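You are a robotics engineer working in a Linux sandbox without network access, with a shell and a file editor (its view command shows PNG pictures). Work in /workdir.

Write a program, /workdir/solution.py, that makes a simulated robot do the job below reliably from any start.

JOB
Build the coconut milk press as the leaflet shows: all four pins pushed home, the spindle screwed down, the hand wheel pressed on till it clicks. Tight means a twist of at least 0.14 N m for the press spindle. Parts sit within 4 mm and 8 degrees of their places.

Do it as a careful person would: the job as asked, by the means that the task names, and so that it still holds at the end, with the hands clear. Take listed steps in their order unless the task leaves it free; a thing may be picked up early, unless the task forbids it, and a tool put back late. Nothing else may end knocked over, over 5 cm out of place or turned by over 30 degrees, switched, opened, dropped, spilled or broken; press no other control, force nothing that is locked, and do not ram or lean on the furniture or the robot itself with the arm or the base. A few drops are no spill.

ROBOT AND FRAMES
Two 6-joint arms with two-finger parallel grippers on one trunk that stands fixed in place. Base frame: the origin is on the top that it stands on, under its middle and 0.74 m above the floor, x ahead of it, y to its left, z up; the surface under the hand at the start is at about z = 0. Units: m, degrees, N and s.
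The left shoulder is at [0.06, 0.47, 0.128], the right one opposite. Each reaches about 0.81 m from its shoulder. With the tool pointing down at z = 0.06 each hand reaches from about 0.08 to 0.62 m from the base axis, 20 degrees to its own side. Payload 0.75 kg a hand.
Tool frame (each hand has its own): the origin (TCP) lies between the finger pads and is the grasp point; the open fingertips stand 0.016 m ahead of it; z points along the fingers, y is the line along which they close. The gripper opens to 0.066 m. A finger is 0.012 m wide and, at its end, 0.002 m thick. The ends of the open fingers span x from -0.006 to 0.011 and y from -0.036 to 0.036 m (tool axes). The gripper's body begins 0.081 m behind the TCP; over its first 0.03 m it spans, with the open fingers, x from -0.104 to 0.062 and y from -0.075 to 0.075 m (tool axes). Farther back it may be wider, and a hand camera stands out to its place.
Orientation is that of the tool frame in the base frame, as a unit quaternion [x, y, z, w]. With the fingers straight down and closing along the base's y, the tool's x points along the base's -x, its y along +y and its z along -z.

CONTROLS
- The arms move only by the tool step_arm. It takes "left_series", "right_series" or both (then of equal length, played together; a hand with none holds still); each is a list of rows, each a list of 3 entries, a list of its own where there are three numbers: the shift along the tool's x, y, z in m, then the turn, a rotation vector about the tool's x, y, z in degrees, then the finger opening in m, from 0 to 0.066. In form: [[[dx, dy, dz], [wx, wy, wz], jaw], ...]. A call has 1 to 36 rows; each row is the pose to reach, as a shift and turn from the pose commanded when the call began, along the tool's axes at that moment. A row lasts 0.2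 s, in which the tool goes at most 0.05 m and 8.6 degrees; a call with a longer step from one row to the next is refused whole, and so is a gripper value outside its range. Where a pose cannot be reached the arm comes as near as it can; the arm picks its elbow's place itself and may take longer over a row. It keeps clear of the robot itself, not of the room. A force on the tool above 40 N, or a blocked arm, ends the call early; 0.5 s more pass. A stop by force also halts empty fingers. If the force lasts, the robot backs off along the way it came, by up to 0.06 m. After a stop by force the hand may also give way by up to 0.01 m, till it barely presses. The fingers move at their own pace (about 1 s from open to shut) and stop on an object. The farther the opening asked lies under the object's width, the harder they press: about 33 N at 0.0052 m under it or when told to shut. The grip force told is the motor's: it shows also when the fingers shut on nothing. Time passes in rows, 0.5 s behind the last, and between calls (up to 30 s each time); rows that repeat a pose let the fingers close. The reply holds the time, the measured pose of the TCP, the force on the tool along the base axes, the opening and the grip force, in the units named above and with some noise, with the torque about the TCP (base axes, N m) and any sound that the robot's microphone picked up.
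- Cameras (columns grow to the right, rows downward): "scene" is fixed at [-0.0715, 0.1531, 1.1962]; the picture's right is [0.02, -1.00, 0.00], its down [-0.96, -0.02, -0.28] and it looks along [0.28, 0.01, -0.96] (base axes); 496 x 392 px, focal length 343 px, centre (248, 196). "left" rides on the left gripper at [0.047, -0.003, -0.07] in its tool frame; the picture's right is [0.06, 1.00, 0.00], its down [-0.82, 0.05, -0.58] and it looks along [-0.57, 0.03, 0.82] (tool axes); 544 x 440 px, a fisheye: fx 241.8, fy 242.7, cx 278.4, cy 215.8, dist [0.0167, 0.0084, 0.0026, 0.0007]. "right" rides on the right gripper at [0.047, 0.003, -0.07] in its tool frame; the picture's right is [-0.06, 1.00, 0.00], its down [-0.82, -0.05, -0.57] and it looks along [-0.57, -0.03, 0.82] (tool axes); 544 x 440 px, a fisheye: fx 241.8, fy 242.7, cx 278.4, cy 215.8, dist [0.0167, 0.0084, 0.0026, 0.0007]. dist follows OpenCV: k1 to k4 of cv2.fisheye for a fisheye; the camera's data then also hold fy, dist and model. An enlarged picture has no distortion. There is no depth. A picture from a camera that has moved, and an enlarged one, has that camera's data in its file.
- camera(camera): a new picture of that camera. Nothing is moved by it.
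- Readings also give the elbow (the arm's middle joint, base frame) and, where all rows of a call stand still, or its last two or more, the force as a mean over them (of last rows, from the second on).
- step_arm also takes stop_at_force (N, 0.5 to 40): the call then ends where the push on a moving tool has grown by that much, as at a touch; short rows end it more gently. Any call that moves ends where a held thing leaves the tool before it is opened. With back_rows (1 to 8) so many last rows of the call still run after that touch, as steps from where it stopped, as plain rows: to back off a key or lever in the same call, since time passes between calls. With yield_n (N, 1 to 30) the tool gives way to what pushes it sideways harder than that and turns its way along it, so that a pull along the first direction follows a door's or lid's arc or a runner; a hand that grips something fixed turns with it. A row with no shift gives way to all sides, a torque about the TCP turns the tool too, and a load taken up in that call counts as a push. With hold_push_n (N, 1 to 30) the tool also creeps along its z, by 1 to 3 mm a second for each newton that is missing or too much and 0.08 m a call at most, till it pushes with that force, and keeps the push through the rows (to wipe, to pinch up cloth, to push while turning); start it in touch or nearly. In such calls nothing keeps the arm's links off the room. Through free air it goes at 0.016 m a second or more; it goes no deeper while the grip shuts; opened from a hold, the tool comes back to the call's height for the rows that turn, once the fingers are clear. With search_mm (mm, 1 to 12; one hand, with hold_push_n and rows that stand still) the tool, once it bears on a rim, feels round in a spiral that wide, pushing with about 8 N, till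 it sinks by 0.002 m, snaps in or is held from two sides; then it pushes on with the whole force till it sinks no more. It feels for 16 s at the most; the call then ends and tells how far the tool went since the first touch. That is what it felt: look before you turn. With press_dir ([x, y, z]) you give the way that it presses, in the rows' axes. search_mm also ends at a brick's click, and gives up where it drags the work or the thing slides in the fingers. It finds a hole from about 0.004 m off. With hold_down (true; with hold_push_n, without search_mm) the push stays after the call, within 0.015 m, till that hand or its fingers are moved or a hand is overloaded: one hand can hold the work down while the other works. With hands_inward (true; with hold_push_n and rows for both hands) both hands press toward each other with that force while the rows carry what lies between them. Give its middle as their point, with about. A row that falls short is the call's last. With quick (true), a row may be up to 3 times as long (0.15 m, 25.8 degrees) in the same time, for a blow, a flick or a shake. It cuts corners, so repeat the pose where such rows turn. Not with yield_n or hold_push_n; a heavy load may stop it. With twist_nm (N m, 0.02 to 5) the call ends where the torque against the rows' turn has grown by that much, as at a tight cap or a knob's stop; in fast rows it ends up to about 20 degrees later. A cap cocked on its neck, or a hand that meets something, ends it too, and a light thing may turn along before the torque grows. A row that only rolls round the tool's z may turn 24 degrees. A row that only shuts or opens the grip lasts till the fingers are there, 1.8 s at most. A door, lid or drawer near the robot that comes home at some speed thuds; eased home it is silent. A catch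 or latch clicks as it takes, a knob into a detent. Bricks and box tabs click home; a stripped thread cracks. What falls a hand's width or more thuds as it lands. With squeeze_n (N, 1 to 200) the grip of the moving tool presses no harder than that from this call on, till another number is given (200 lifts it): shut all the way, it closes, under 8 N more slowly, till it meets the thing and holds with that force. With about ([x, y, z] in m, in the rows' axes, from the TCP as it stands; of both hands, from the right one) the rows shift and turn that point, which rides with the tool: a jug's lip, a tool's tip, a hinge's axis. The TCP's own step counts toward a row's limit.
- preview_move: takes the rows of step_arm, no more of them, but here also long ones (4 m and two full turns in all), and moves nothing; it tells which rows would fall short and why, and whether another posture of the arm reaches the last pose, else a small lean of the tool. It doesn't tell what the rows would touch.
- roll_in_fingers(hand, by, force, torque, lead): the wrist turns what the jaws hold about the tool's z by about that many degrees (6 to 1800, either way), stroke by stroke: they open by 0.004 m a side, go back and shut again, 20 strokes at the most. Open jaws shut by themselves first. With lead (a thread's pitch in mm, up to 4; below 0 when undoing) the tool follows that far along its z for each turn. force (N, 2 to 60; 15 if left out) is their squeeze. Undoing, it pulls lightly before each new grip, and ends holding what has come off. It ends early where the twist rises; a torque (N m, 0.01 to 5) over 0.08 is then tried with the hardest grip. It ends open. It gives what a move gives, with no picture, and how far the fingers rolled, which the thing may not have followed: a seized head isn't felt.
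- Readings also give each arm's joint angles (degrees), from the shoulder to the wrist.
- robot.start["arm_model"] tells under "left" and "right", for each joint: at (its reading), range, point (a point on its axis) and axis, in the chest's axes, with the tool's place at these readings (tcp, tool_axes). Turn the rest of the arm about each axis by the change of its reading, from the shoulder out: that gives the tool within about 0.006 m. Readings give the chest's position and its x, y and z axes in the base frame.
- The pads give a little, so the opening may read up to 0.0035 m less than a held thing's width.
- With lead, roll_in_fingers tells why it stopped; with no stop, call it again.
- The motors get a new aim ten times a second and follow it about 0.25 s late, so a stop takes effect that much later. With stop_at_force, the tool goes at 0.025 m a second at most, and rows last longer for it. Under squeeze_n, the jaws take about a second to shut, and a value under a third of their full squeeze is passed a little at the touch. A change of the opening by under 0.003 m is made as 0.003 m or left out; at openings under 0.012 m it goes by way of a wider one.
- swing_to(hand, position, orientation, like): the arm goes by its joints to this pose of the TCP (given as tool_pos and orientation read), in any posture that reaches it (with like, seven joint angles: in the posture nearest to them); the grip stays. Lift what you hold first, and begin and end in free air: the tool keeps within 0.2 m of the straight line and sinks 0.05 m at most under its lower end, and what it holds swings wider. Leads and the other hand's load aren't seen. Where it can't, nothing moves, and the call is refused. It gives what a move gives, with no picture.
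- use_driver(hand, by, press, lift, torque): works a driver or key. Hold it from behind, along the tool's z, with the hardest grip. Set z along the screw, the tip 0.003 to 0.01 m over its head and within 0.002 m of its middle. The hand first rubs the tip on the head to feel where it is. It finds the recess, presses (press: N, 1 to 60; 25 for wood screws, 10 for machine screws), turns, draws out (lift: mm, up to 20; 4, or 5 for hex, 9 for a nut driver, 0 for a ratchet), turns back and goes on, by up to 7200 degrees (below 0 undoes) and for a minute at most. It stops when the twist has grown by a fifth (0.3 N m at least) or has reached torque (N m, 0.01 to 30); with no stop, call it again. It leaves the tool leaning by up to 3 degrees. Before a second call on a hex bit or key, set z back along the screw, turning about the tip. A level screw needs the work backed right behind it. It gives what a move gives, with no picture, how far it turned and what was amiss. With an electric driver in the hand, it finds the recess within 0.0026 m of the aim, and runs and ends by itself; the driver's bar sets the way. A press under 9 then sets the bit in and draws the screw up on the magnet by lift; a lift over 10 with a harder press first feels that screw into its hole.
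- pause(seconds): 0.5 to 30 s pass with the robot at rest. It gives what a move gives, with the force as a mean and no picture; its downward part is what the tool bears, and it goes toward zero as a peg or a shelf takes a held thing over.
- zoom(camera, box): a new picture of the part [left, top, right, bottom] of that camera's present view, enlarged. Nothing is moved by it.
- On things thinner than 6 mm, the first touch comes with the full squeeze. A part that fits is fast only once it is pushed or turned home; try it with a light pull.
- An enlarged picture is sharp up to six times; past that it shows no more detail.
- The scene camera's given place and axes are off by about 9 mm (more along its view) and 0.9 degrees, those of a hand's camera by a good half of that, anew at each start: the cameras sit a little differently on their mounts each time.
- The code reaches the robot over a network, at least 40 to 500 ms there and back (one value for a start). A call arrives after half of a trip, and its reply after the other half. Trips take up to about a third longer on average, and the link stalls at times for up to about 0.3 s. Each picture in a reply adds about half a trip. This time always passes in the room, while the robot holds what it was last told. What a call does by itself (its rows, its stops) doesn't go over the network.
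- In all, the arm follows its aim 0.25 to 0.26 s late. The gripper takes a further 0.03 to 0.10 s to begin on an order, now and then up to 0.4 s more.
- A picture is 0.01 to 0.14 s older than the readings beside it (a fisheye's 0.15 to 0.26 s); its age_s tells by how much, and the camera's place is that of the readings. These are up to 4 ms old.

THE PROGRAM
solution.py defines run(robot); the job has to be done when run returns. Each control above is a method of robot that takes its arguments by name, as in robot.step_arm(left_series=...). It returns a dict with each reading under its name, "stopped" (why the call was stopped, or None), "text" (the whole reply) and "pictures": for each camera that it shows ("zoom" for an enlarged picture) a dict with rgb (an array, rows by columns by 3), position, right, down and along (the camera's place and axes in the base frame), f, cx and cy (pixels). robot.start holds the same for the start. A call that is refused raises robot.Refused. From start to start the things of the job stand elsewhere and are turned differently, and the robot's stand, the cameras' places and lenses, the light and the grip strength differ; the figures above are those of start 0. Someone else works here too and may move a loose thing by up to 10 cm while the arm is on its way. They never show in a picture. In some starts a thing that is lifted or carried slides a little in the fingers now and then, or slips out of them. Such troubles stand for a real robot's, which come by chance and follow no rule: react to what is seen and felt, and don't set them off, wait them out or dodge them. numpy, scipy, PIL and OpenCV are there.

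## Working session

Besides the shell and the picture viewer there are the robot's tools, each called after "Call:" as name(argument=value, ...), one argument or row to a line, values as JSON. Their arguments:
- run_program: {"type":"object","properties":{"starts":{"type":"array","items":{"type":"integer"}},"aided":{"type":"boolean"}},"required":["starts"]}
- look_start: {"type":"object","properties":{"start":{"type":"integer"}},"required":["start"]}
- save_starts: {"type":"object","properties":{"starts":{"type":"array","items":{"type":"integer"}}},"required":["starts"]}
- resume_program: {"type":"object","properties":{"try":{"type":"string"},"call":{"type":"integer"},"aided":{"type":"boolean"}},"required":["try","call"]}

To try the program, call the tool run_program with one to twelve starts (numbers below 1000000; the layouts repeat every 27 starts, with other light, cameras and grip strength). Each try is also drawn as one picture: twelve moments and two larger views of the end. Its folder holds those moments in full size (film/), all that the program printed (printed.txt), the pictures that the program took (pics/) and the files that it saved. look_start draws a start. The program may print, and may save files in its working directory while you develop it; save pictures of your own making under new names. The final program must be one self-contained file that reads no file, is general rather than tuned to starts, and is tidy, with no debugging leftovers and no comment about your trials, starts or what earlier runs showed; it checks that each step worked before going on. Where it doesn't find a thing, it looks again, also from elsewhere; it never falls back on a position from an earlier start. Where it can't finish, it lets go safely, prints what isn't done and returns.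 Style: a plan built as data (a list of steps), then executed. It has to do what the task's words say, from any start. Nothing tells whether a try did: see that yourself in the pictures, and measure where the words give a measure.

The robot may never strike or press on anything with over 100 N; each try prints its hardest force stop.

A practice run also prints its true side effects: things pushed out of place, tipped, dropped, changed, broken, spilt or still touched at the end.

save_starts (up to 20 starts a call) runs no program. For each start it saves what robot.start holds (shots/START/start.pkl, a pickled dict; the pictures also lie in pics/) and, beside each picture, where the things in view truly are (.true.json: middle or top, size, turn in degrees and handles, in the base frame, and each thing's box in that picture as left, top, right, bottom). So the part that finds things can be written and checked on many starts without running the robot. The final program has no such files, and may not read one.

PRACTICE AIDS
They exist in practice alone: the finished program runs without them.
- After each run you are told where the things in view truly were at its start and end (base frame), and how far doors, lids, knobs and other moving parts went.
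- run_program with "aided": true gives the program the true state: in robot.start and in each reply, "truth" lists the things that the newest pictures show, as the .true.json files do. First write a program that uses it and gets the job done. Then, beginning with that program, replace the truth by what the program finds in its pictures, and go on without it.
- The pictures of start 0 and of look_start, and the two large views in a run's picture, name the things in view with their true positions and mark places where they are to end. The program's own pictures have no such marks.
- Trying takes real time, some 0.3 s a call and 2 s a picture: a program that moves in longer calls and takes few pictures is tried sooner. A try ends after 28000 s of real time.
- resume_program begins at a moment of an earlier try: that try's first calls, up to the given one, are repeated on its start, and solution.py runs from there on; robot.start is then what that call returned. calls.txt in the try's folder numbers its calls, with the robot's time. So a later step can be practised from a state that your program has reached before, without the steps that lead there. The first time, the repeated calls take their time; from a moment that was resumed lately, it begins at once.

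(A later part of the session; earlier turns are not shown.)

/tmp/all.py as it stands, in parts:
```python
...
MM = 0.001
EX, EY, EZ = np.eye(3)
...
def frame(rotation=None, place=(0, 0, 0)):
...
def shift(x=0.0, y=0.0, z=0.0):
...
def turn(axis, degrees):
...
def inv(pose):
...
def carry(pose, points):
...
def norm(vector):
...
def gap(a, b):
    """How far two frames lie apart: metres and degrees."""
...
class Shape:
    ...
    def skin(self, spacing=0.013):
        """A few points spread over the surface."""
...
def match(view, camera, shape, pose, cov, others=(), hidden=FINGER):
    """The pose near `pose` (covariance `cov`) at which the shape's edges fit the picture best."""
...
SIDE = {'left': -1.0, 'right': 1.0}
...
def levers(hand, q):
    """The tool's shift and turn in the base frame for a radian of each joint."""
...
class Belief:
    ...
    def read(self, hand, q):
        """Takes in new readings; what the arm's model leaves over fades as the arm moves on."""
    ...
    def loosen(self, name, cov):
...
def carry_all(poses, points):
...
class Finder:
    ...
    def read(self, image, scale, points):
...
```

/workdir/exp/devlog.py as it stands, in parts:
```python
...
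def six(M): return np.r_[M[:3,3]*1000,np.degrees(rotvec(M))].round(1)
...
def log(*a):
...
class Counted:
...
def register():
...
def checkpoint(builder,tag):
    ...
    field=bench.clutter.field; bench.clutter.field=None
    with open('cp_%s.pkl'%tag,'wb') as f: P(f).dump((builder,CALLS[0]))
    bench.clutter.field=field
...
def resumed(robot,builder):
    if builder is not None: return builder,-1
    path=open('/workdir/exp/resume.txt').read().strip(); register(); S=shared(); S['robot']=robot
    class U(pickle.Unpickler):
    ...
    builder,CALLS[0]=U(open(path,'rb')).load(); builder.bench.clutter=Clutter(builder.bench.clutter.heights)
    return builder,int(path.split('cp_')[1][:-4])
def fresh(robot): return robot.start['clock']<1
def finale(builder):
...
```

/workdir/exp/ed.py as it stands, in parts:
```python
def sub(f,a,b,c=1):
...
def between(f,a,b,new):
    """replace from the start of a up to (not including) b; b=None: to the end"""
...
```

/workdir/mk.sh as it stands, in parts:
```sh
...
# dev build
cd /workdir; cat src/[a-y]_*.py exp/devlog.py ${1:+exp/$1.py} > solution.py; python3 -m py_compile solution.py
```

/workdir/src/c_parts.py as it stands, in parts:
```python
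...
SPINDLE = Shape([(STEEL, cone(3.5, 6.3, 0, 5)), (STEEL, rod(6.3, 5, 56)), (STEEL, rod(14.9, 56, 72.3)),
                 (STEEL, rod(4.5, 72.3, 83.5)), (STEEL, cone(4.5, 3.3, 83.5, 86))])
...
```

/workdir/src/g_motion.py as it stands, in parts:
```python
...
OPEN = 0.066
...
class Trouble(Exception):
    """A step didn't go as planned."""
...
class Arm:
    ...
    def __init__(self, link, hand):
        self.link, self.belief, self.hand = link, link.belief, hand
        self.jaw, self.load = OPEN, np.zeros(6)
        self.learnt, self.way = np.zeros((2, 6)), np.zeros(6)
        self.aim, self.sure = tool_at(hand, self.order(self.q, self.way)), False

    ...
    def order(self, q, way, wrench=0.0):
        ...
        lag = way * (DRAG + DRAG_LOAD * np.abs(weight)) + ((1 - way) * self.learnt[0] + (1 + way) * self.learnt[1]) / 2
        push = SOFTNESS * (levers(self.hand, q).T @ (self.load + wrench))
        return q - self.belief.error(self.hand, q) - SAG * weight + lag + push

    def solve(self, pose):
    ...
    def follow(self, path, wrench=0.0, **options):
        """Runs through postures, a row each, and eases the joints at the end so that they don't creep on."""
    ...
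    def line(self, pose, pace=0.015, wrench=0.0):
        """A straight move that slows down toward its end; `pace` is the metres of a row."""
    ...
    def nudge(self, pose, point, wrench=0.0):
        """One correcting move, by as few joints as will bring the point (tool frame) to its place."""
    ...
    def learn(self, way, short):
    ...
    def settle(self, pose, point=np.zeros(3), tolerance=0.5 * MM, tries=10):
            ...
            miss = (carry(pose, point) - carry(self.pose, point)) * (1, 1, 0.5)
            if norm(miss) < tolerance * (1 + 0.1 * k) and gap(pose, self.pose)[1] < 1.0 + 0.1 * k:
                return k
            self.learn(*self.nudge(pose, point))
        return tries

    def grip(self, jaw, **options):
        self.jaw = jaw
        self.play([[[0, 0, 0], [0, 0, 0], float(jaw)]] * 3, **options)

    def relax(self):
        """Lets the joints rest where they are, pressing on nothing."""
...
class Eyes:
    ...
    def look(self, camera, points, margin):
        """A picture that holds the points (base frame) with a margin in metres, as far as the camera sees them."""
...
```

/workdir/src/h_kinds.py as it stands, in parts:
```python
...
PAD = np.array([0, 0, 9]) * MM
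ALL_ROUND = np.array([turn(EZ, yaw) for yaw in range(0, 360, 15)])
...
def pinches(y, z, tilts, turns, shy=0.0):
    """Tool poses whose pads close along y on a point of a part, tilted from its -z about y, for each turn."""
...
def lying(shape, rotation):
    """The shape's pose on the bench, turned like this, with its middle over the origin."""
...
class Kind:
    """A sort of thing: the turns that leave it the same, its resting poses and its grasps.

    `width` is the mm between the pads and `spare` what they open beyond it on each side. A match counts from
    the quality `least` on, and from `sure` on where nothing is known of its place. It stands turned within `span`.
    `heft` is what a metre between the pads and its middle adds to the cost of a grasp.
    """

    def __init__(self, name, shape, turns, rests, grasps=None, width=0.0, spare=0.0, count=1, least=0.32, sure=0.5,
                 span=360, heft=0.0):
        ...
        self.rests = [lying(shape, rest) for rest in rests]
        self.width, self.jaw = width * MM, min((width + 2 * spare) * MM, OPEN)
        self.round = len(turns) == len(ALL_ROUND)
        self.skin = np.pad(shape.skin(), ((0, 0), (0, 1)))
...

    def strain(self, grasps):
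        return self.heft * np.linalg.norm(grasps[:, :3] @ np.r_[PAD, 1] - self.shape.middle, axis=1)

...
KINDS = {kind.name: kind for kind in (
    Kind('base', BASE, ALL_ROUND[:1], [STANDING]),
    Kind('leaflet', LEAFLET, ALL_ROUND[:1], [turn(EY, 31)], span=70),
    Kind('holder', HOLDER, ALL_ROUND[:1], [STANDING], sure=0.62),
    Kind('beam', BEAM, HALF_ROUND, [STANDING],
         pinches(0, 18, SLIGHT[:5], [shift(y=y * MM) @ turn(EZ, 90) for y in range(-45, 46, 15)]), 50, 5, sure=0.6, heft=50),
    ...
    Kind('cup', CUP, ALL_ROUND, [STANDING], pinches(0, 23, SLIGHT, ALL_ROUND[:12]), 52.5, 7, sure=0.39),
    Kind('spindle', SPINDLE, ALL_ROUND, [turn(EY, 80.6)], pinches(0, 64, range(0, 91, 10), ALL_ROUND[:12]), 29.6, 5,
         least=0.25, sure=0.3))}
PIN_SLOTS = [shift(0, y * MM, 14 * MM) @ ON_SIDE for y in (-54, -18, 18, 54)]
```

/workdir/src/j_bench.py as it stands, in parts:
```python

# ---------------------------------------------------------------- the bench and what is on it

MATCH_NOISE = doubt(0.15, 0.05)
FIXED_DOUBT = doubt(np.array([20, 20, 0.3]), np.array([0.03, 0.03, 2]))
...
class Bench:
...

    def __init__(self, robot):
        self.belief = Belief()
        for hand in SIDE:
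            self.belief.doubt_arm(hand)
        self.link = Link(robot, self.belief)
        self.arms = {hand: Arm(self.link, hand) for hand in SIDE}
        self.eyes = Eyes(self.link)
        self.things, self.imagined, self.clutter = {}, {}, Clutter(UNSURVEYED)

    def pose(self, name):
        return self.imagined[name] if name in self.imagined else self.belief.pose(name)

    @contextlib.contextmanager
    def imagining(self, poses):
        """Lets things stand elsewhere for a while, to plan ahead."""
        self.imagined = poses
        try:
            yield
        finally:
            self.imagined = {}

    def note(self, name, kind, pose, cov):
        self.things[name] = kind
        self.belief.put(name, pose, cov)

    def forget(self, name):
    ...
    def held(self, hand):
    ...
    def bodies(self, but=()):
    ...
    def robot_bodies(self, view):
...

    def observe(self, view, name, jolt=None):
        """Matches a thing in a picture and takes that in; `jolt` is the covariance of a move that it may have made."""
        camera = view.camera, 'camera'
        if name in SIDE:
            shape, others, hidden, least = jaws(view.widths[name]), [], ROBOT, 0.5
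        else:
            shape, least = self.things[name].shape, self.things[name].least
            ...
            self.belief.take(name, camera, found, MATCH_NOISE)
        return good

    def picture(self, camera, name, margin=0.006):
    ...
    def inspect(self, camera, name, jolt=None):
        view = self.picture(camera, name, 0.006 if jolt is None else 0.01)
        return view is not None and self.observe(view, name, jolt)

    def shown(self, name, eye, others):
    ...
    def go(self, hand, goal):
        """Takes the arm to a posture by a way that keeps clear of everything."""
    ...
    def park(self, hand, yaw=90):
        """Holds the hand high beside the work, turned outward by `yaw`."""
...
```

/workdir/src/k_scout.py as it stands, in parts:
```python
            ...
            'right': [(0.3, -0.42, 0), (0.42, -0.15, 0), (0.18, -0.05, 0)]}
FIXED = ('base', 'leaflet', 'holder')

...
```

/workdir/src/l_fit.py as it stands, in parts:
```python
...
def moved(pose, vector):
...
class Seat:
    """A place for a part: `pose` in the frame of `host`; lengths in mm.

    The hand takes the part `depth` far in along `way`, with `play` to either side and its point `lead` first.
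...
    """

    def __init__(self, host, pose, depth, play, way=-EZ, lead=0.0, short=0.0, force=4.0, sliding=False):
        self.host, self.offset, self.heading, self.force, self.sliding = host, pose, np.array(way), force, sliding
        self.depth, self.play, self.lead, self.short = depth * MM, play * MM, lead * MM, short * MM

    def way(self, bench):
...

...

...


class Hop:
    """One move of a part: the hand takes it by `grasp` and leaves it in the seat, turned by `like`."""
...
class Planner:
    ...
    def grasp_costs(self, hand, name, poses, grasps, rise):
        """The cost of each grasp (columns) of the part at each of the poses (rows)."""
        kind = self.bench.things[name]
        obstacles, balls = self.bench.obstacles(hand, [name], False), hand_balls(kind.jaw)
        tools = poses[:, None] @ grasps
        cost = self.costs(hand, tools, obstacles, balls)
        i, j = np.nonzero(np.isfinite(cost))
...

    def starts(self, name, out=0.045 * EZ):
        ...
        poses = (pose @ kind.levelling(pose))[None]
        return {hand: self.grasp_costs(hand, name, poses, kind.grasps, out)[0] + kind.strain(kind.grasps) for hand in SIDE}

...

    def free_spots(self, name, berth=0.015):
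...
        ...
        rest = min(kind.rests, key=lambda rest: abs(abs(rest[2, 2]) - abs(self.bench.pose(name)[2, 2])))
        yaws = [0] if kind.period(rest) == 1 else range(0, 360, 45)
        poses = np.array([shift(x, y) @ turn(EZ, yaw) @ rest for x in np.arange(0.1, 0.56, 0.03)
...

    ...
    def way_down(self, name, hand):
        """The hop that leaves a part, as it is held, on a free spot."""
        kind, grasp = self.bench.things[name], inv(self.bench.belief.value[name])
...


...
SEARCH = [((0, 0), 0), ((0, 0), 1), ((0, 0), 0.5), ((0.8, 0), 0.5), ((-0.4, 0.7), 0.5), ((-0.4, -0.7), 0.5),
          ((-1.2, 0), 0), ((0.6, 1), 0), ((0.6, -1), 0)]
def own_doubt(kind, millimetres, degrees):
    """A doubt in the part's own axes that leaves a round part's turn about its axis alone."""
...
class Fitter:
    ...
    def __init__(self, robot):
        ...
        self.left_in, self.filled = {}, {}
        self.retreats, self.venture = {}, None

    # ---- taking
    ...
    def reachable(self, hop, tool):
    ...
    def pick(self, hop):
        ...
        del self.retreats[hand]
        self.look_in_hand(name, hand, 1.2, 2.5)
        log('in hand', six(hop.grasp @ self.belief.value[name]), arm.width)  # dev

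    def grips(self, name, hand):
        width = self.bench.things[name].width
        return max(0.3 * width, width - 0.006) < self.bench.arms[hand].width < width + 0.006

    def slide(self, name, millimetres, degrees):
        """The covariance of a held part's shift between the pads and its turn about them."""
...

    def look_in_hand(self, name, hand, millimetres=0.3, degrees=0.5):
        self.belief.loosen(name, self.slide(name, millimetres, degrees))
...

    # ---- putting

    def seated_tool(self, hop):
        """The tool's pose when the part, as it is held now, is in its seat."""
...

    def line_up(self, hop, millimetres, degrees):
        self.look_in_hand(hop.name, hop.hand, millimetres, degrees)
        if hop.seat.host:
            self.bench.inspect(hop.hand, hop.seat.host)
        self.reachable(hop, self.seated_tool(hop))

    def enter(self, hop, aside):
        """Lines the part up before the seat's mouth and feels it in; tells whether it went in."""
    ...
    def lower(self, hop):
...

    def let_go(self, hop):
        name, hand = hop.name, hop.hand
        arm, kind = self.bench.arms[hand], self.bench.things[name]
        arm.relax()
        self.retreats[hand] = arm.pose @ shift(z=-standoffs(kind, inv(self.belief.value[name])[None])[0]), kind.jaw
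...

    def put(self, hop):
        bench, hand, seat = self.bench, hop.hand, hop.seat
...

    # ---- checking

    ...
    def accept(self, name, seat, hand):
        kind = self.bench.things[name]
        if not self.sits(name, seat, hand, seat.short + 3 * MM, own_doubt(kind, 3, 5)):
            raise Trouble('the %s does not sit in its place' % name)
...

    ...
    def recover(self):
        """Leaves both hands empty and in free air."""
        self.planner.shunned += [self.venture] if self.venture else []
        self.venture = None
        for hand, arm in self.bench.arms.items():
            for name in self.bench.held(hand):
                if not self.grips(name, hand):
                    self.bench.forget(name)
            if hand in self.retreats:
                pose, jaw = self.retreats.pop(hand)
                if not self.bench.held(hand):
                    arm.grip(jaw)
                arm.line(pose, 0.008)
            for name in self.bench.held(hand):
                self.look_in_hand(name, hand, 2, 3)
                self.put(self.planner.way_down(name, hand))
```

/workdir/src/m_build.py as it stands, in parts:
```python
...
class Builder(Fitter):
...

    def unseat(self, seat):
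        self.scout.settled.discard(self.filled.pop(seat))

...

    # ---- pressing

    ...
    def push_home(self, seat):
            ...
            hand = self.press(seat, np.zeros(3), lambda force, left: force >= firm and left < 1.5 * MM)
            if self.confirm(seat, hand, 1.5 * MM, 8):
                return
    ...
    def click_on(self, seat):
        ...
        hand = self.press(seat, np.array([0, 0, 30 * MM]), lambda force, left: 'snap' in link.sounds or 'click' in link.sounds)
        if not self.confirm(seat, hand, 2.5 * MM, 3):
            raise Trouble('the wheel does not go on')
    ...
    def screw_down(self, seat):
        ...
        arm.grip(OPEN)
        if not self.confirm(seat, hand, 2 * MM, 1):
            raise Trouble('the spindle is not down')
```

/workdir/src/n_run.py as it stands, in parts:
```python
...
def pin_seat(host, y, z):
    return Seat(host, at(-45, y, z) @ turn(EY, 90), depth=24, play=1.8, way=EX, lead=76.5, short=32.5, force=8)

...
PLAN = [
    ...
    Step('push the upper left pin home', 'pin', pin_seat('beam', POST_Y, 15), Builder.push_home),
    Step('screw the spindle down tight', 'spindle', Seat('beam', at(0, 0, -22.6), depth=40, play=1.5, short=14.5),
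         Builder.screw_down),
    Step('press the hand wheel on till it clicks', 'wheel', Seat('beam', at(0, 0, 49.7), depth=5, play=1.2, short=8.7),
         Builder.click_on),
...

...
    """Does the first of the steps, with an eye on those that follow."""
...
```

```bash
cd /workdir; cat > /tmp/e1.py <<'EOF'
exec(open('/workdir/exp/ed.py').read())
# ---- kinds
F='src/h_kinds.py'
sub(F,'''    `width` is the mm between the pads and `spare` what they open beyond it on each side. A match counts from
    the quality `least` on, and from `sure` on where nothing is known of its place. It stands turned within `span`.
    `heft` is what a metre between the pads and its middle adds to the cost of a grasp.''','''    `widths` are the mm between the pads and `spare` what they open beyond that on each side. A match counts from
    the quality `least` on, and from `sure` on where nothing is known of its place. It stands turned within `span`.
    `heft` is what each metre more between the pads and its middle adds to the cost of a grasp.''')
sub(F,"grasps=None, width=0.0,","grasps=None, widths=0.0,")
sub(F,"        self.width, self.jaw = width * MM, min((width + 2 * spare) * MM, OPEN)\n","        self.narrowest, self.widest = np.min(widths) * MM, np.max(widths) * MM\n        self.jaw = min(self.widest + 2 * spare * MM, OPEN)\n")
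sub(F,"        return self.heft * np.linalg.norm(grasps[:, :3] @ np.r_[PAD, 1] - self.shape.middle, axis=1)","        lever = np.linalg.norm(self.grasps[:, :3] @ np.r_[PAD, 1] - self.shape.middle, axis=1)\n        return self.heft * (lever - lever.min())")
sub(F,"def strain(self, grasps):","def strain(self):")
sub('src/l_fit.py',"kind.strain(kind.grasps)","kind.strain()",0)
between(F,"    Kind('spindle'","PIN_SLOTS","""    Kind('spindle', SPINDLE, ALL_ROUND, [turn(EY, 80.6)],
         np.concatenate([pinches(0, 64, range(0, 91, 10), ALL_ROUND[:12]),
                         pinches(0, 16.5, [0], ALL_ROUND @ shift(z=64 * MM) @ turn(EX, 90))]),
         (16.3, 29.6), 5, least=0.25, sure=0.3, heft=900))}
""")
# ---- bench
F='src/j_bench.py'
between(F,"    def observe(self, view, name, jolt=None):","        camera = view.camera",'''    def observe(self, view, name, jolt=None):
        """Matches a thing in a picture, takes that in and tells its quality, 0 for no match.

        `jolt` is the covariance of a move that the thing may have made.
        """
''')
sub(F,"        return good\n","        return found.quality * good\n")
sub(F,"        return view is not None and self.observe(view, name, jolt)\n",'''        return 0.0 if view is None else self.observe(view, name, jolt)

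    def pursue(self, camera, name, poses, jolt, least):
        """Looks for a thing round each of these poses; takes in the best match if it has at least this quality."""
        shape = self.things[name].shape
        view = self.eyes.look(camera, carry_all(poses, shape.corners).reshape(-1, 3), 0.006)
        if view is None:
            return 0.0
        others = self.bodies([name]) + self.robot_bodies(view)
        found = max((match(view, self.eyes.pose(camera), shape, pose, jolt + MATCH_NOISE, others) for pose in poses),
                    key=lambda found: found.quality)
        log('PURSUE', name, 'q%.2f' % found.quality, six(inv(self.pose(name)) @ found.pose))  # dev
        if found.quality < least:
            return 0.0
        self.belief.value[name] = inv(self.pose(self.belief.parent[name])) @ found.pose
        self.belief.loosen(name, jolt / 10)
        return self.observe(view, name)
''')
sub('src/k_scout.py',"FIXED = ('base', 'leaflet', 'holder')","FIXED = ('base', 'leaflet')")
# ---- motion
F='src/g_motion.py'
sub(F,"        self.jaw, self.load = OPEN, np.zeros(6)\n        self.learnt, self.way = np.zeros((2, 6)), np.zeros(6)","        self.jaw, self.learnt, self.way = OPEN, np.zeros((2, 6)), np.zeros(6)")
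sub(F,"(levers(self.hand, q).T @ (self.load + wrench))","(levers(self.hand, q).T @ (np.zeros(6) + wrench))")
between(F,"            if norm(miss) < tolerance","    def grip(self",'''            if norm(miss) < tolerance * (1 + 0.1 * k) and gap(pose, self.pose)[1] < 1.0 + 0.1 * k:
                return
            if k > 2 and norm(miss * (1, 1, 2)) > 4.5 * MM:
                self.learnt[:] = 0
                raise Trouble('something holds the %s arm up' % self.hand)
            self.learn(*self.nudge(pose, point))

''')
# ---- fitter
F='src/l_fit.py'
sub(F,'''    It lets go `short` of the place, and the rest of the way is pressed or screwed. A `sliding` host can
    be pushed about, and is centred on the base along with the part.''','''    It lets go `short` of the place, and the rest of the way is pressed or screwed, to within `slack`.
    A `sliding` host can be pushed about, and is centred on the base along with the part.''')
sub(F,"short=0.0, force=4.0, sliding=False):","short=0.0, slack=3.0, force=4.0, sliding=False):")
sub(F,"        self.depth, self.play, self.lead, self.short = depth * MM, play * MM, lead * MM, short * MM","        self.depth, self.play, self.lead, self.short, self.slack = np.array([depth, play, lead, short, slack]) * MM")
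between(F,"    def free_spots(self, name, berth","        yaws = [0]",'''    def free_spots(self, name, berth=0.015, rest=None):
        """Resting poses of the part on free parts of the bench, with a berth round them if there are such."""
        kind, obstacles = self.bench.things[name], self.bench.obstacles('left', [name], False)
        obstacles.floor = -1.0
        if rest is None:
            rest = min(kind.rests, key=lambda rest: abs(abs(rest[2, 2]) - abs(self.bench.pose(name)[2, 2])))
''')
between(F,'''        """The hop that leaves a part, as it is held''',"\n\n# ------",'''        """The hop that leaves a part, as it is held, on a free spot: in a resting pose, or else as it hangs."""
        kind, grasp = self.bench.things[name], inv(self.bench.belief.value[name])
        for rest in (None, lying(kind.shape, frame(self.bench.pose(name)[:3, :3]))):
            spots = self.free_spots(name, 0.05, rest)
            cost = self.grasp_costs(hand, name, spots, kind.turns @ grasp, 0.04 * EZ)
            if np.isfinite(cost).any():
                spot, like = np.unravel_index(cost.argmin(), cost.shape)
                return Hop(name, hand, grasp, Seat(None, spots[spot], 3, 4), kind.turns[like], cost[spot, like])
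        raise Trouble('there is no spot to put the %s down' % name)
''')
sub(F,"        self.retreats, self.venture = {}, None\n","        self.retreats, self.venture, self.shaken = {}, None, False\n")
sub(F,"        self.look_in_hand(name, hand, 1.2, 2.5)\n","        self.check_hold(hop, 1.2, 2.5)\n")
between(F,"        width = self.bench.things[name].width","    def slide(",'''        kind = self.bench.things[name]
        return max(0.3 * kind.narrowest, kind.narrowest - 0.006) < self.bench.arms[hand].width < kind.widest + 0.006

''')
between(F,"    def look_in_hand(self","    # ---- putting",'''    def look_in_hand(self, name, hand, millimetres, degrees):
        """Follows the part as it shifts, sinks or swings in the fingers; tells whether it was seen."""
        bench, least = self.bench, self.bench.things[name].least
        self.belief.loosen(name, self.slide(name, millimetres, degrees))
        if not self.grips(name, hand):
            raise Trouble('the %s is not in the hand' % name)
        quality = bench.inspect(hand, name, self.slide(name, 4, 5))
        if quality < 1.3 * least:
            pose, pads = bench.pose(name), bench.pose(hand) @ frame(None, PAD)
            poses = [moved(pose, -depth * MM * EZ) for depth in (0, 15, 30, 45)]
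            poses += [pads @ turn(EY, swung) @ inv(pads) @ pose for swung in (-40, -20, 20, 40)]
            quality += bench.pursue(hand, name, np.array(poses), self.slide(name, 7, 10), max(least, quality) + 0.06)
        return quality > 0

    def check_hold(self, hop, millimetres, degrees):
        """Makes sure that the part is still held about as it was taken."""
        if not self.look_in_hand(hop.name, hop.hand, millimetres, degrees):
            raise Trouble('the %s is not to be seen in the hand' % hop.name)
        off = hop.grasp @ self.belief.value[hop.name]
        if norm(carry(off, PAD) - PAD) > 0.015 or gap(off, np.eye(4))[1] > 18:
            raise Trouble('the %s has slid in the fingers' % hop.name)

''')
between(F,"    def line_up(self, hop","        self.reachable(hop, self.seated_tool(hop))",'''    def line_up(self, hop, millimetres, degrees):
        self.check_hold(hop, millimetres, degrees)
        self.bench.inspect(hop.hand, hop.seat.host)
''')
between(F,"    def let_go(self, hop):","        arm.relax()",'''    def let_go(self, name, hand):
        arm, kind = self.bench.arms[hand], self.bench.things[name]
''')
sub(F,"        if hop.seat.host:\n            self.left_in[name] = hop.seat\n","")
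between(F,"    def put(self, hop):","    # ---- checking",'''    def insert(self, hop):
        """Feels for the seat round the place where it is seen, and takes the part in."""
        seat = hop.seat
        self.line_up(hop, 0.3, 0.5)
        across, bias = np.linalg.svd(seat.way(self.bench)[None])[2][1:], np.zeros(3)
        for aside, share in SEARCH:
            if not self.enter(hop, seat.play * np.array(aside) @ across + share * bias):
                bias = self.misjudged(hop)
            elif self.lower(hop):
                self.left_in[hop.name] = seat
                return self.centre(hop) if seat.sliding else None
        raise Trouble('the %s does not go in' % hop.name)

    def put(self, hop):
        bench, hand, seat = self.bench, hop.hand, hop.seat
        self.venture = hand, self.reachable(hop, self.seated_tool(hop))
        before = moved(self.seated_tool(hop), -seat.way(bench) * (seat.depth + 0.025))
        bench.go(hand, bench.arms[hand].solve(before))
        self.retreats[hand] = before, bench.things[hop.name].jaw
        if seat.host:
            self.insert(hop)
        else:
            self.left_in.pop(hop.name, None)
            self.look_in_hand(hop.name, hand, 0.3, 0.5)
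            self.lower(hop)
        self.let_go(hop.name, hand)

''')
between(F,'''        """Leaves both hands empty and in free air."""''',None,'''        """Leaves both hands empty and in free air."""
        bench = self.bench
        self.planner.shunned += [self.venture] if self.venture else []
        self.venture = None
        for hand, arm in bench.arms.items():
            if (hand in self.retreats or bench.held(hand)) and 'base' in bench.things:
                self.shaken |= norm((arm.pose - bench.pose('base'))[:2, 3]) < 0.17
            for name in bench.held(hand):
                if not self.grips(name, hand):
                    bench.forget(name)
            if hand in self.retreats:
                pose, jaw = self.retreats.pop(hand)
                if not bench.held(hand):
                    arm.grip(jaw)
                arm.line(pose, 0.008)
            for name in bench.held(hand):
                seen = self.look_in_hand(name, hand, 2, 3)
                if seen and carry(bench.pose(name), bench.things[name].skin[:, :3])[:, 2].min() < 4 * MM:
                    self.let_go(name, hand)
                else:
                    self.put(self.planner.way_down(name, hand))
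''')
sub(F,"        if not self.sits(name, seat, hand, seat.short + 3 * MM, own_doubt(kind, 3, 5)):","        if not self.sits(name, seat, hand, seat.short + 3 * MM, own_doubt(kind, 3, 5)):")
# ---- builder
F='src/m_build.py'
between(F,"    def unseat(self, seat):","    # ---- pressing",'''    def __init__(self, robot):
        super().__init__(robot)
        self.done = set()

    def confirm(self, seat, hand, reach):
        """Tells whether a part that may have gone `reach` mm along its axis is at its place; else it may be loose again."""
        name = self.filled[seat]
        if self.sits(name, seat, hand, seat.slack, own_doubt(self.bench.things[name], np.array([2, 2, reach]), 2)):
            return True
        aside, left, degrees = self.offset(name, seat)
        if name not in self.bench.things or aside > 4.5 * MM or left > seat.short + 4.5 * MM or degrees > 12:
            self.scout.settled.discard(self.filled.pop(seat))
        return False

    def look_over(self):
        """Looks at the fitted parts again, from the top down; a part that sits well vouches for its host."""
        for seat in reversed(list(self.filled)):
            vouched = any(other.host == self.filled[seat] for other in self.filled)
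            if seat in self.done and not vouched and not self.confirm(seat, None, 3):
                log('UNDONE', [step.words for step in PLAN if step.seat is seat])  # dev
                self.done.remove(seat)
        self.shaken = False

''')
sub(F,"self.confirm(seat, hand, 1.5 * MM, 8)","self.confirm(seat, hand, 8)")
sub(F,"self.confirm(seat, hand, 2.5 * MM, 3)","self.confirm(seat, hand, 3)")
sub(F,"self.confirm(seat, hand, 2 * MM, 1)","self.confirm(seat, hand, 1)")
F='src/n_run.py'
sub(F,"short=32.5, force=8)","short=32.5, slack=2, force=8)")
sub(F,"short=14.5),","short=14.5, slack=2),")
sub(F,"short=8.7),","short=8.7, slack=2.5),")
between(F,"def carry_out(builder, steps):",None,'''def undone(builder):
    return [step for step in PLAN if step.seat not in builder.done]


def advance(builder):
    """Does the first step that isn't done, with an eye on those that follow."""
    if builder.shaken:
        builder.look_over()
    steps = undone(builder)
    for step in steps[:1]:
        if step.seat not in builder.filled:
            builder.fit([(KINDS[later.part], later.seat) for later in steps])
        if step.finish:
            step.finish(builder, step.seat)
        builder.done.add(step.seat)
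        builder.venture, builder.shaken = None, step is PLAN[-1]


def withdraw(builder):
    builder.recover()
    for hand in SIDE:
        builder.bench.park(hand)


def run(robot):
    robot = Counted(robot)  # dev
    builder = Builder(robot) if fresh(robot) else None  # dev: builder = Builder(robot)
    builder, first = resumed(robot, builder)  # dev
    if first >= 0 or persist(builder, builder.scout.begin, 3):  # dev: if persist(builder, builder.scout.begin, 3):
        for _ in range(2 * len(PLAN)):
            checkpoint(builder, len(builder.done))  # dev
            if not (undone(builder) or builder.shaken) or not persist(builder, lambda: advance(builder), 7):
                break
    persist(builder, lambda: withdraw(builder), 4)
    for step in undone(builder):
        print('Not done: %s.' % step.words)
    if not undone(builder):
        print('The press is built.')
    finale(builder)  # dev
''')
F='exp/devlog.py'
sub(F,"    return builder,int(path.split('cp_')[1][:-4])","""    k=int(path.split('cp_')[1][:-4])
    if not hasattr(builder,'done'): builder.done={s.seat for s in PLAN[:k]}; builder.shaken=k==len(PLAN); builder.scout.settled.discard('holder')
    return builder,k""")
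sub(F,"    with open('cp_%s.pkl'%tag,'wb') as f:","    if os.path.exists('cp_%s.pkl'%tag): tag='%s.%d'%(tag,CALLS[0])\n    with open('cp_%s.pkl'%tag,'wb') as f:")
sub(F,"k=int(path.split('cp_')[1][:-4])","k=int(path.split('cp_')[1].split('.')[0])")
sub(F,"""    path=open('/workdir/exp/resume.txt').read().strip(); register()""","""    path=open('/workdir/exp/resume.txt').read().strip(); register()""")
EOF
python3 /tmp/e1.py; ./mk.sh; python3 exp/stress.py spindle,"pin 1" foot 60; grep -h "CHECKPOINT 1[24] " runs/031_start14/log.txt runs/031_start16/log.txt; grep "CHECKPOINT 5" runs/031_start6/log.txt; echo /workdir/runs/031_start14/cp_12.pkl > exp/resume.txt
```

```text
spindle   foot  med 3.1  >8: 9  inf: 3 (151,352 z13 h116 r11) (197,430 z13 h141 r10) (171,562 z13 h-161 r10)
pin 1     foot  med 5.1  >8: 15  inf: 6 (46,329 z7 h-47 r9) (203,469 z7 h63 r23) (28,330 z7 h-42 r18)
663 CHECKPOINT 12 call 663 clock 1150.2 cpu 94 rss ['457468']
712 CHECKPOINT 12 call 712 clock 1379.7 cpu 100 rss ['455312']
926 CHECKPOINT 14 call 926 clock 1903.9 cpu 109 rss ['455312']
343 CHECKPOINT 5 call 343 clock 665.9 cpu 71 rss ['408360']
```

```bash
cd /workdir && ls && wc -l src/*.py && cat mk.sh && cat exp/resume.txt && ls runs | tail -15
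```

```text
__pycache__
data
exp
lg.sh
mk.sh
mont.py
odd.sh
pics
runs
shots
solution.py
src
start0
   114 src/a_geom.py
   206 src/b_shapes.py
    85 src/c_parts.py
   198 src/d_vision.py
   211 src/e_arm.py
   140 src/f_plan.py
   251 src/g_motion.py
   111 src/h_kinds.py
   195 src/i_find.py
   218 src/j_bench.py
   149 src/k_scout.py
   513 src/l_fit.py
   182 src/m_build.py
    87 src/n_run.py
  2660 total
#!/bin/bash
# dev build
cd /workdir; cat src/[a-y]_*.py exp/devlog.py ${1:+exp/$1.py} > solution.py; python3 -m py_compile solution.py
/workdir/runs/031_start14/cp_12.pkl
030_start6
030_start7
030_start8
030_start9
031_start0
031_start12
031_start13
031_start14
031_start15
031_start16
031_start17
031_start4
031_start6
031_start7
032_start14
```

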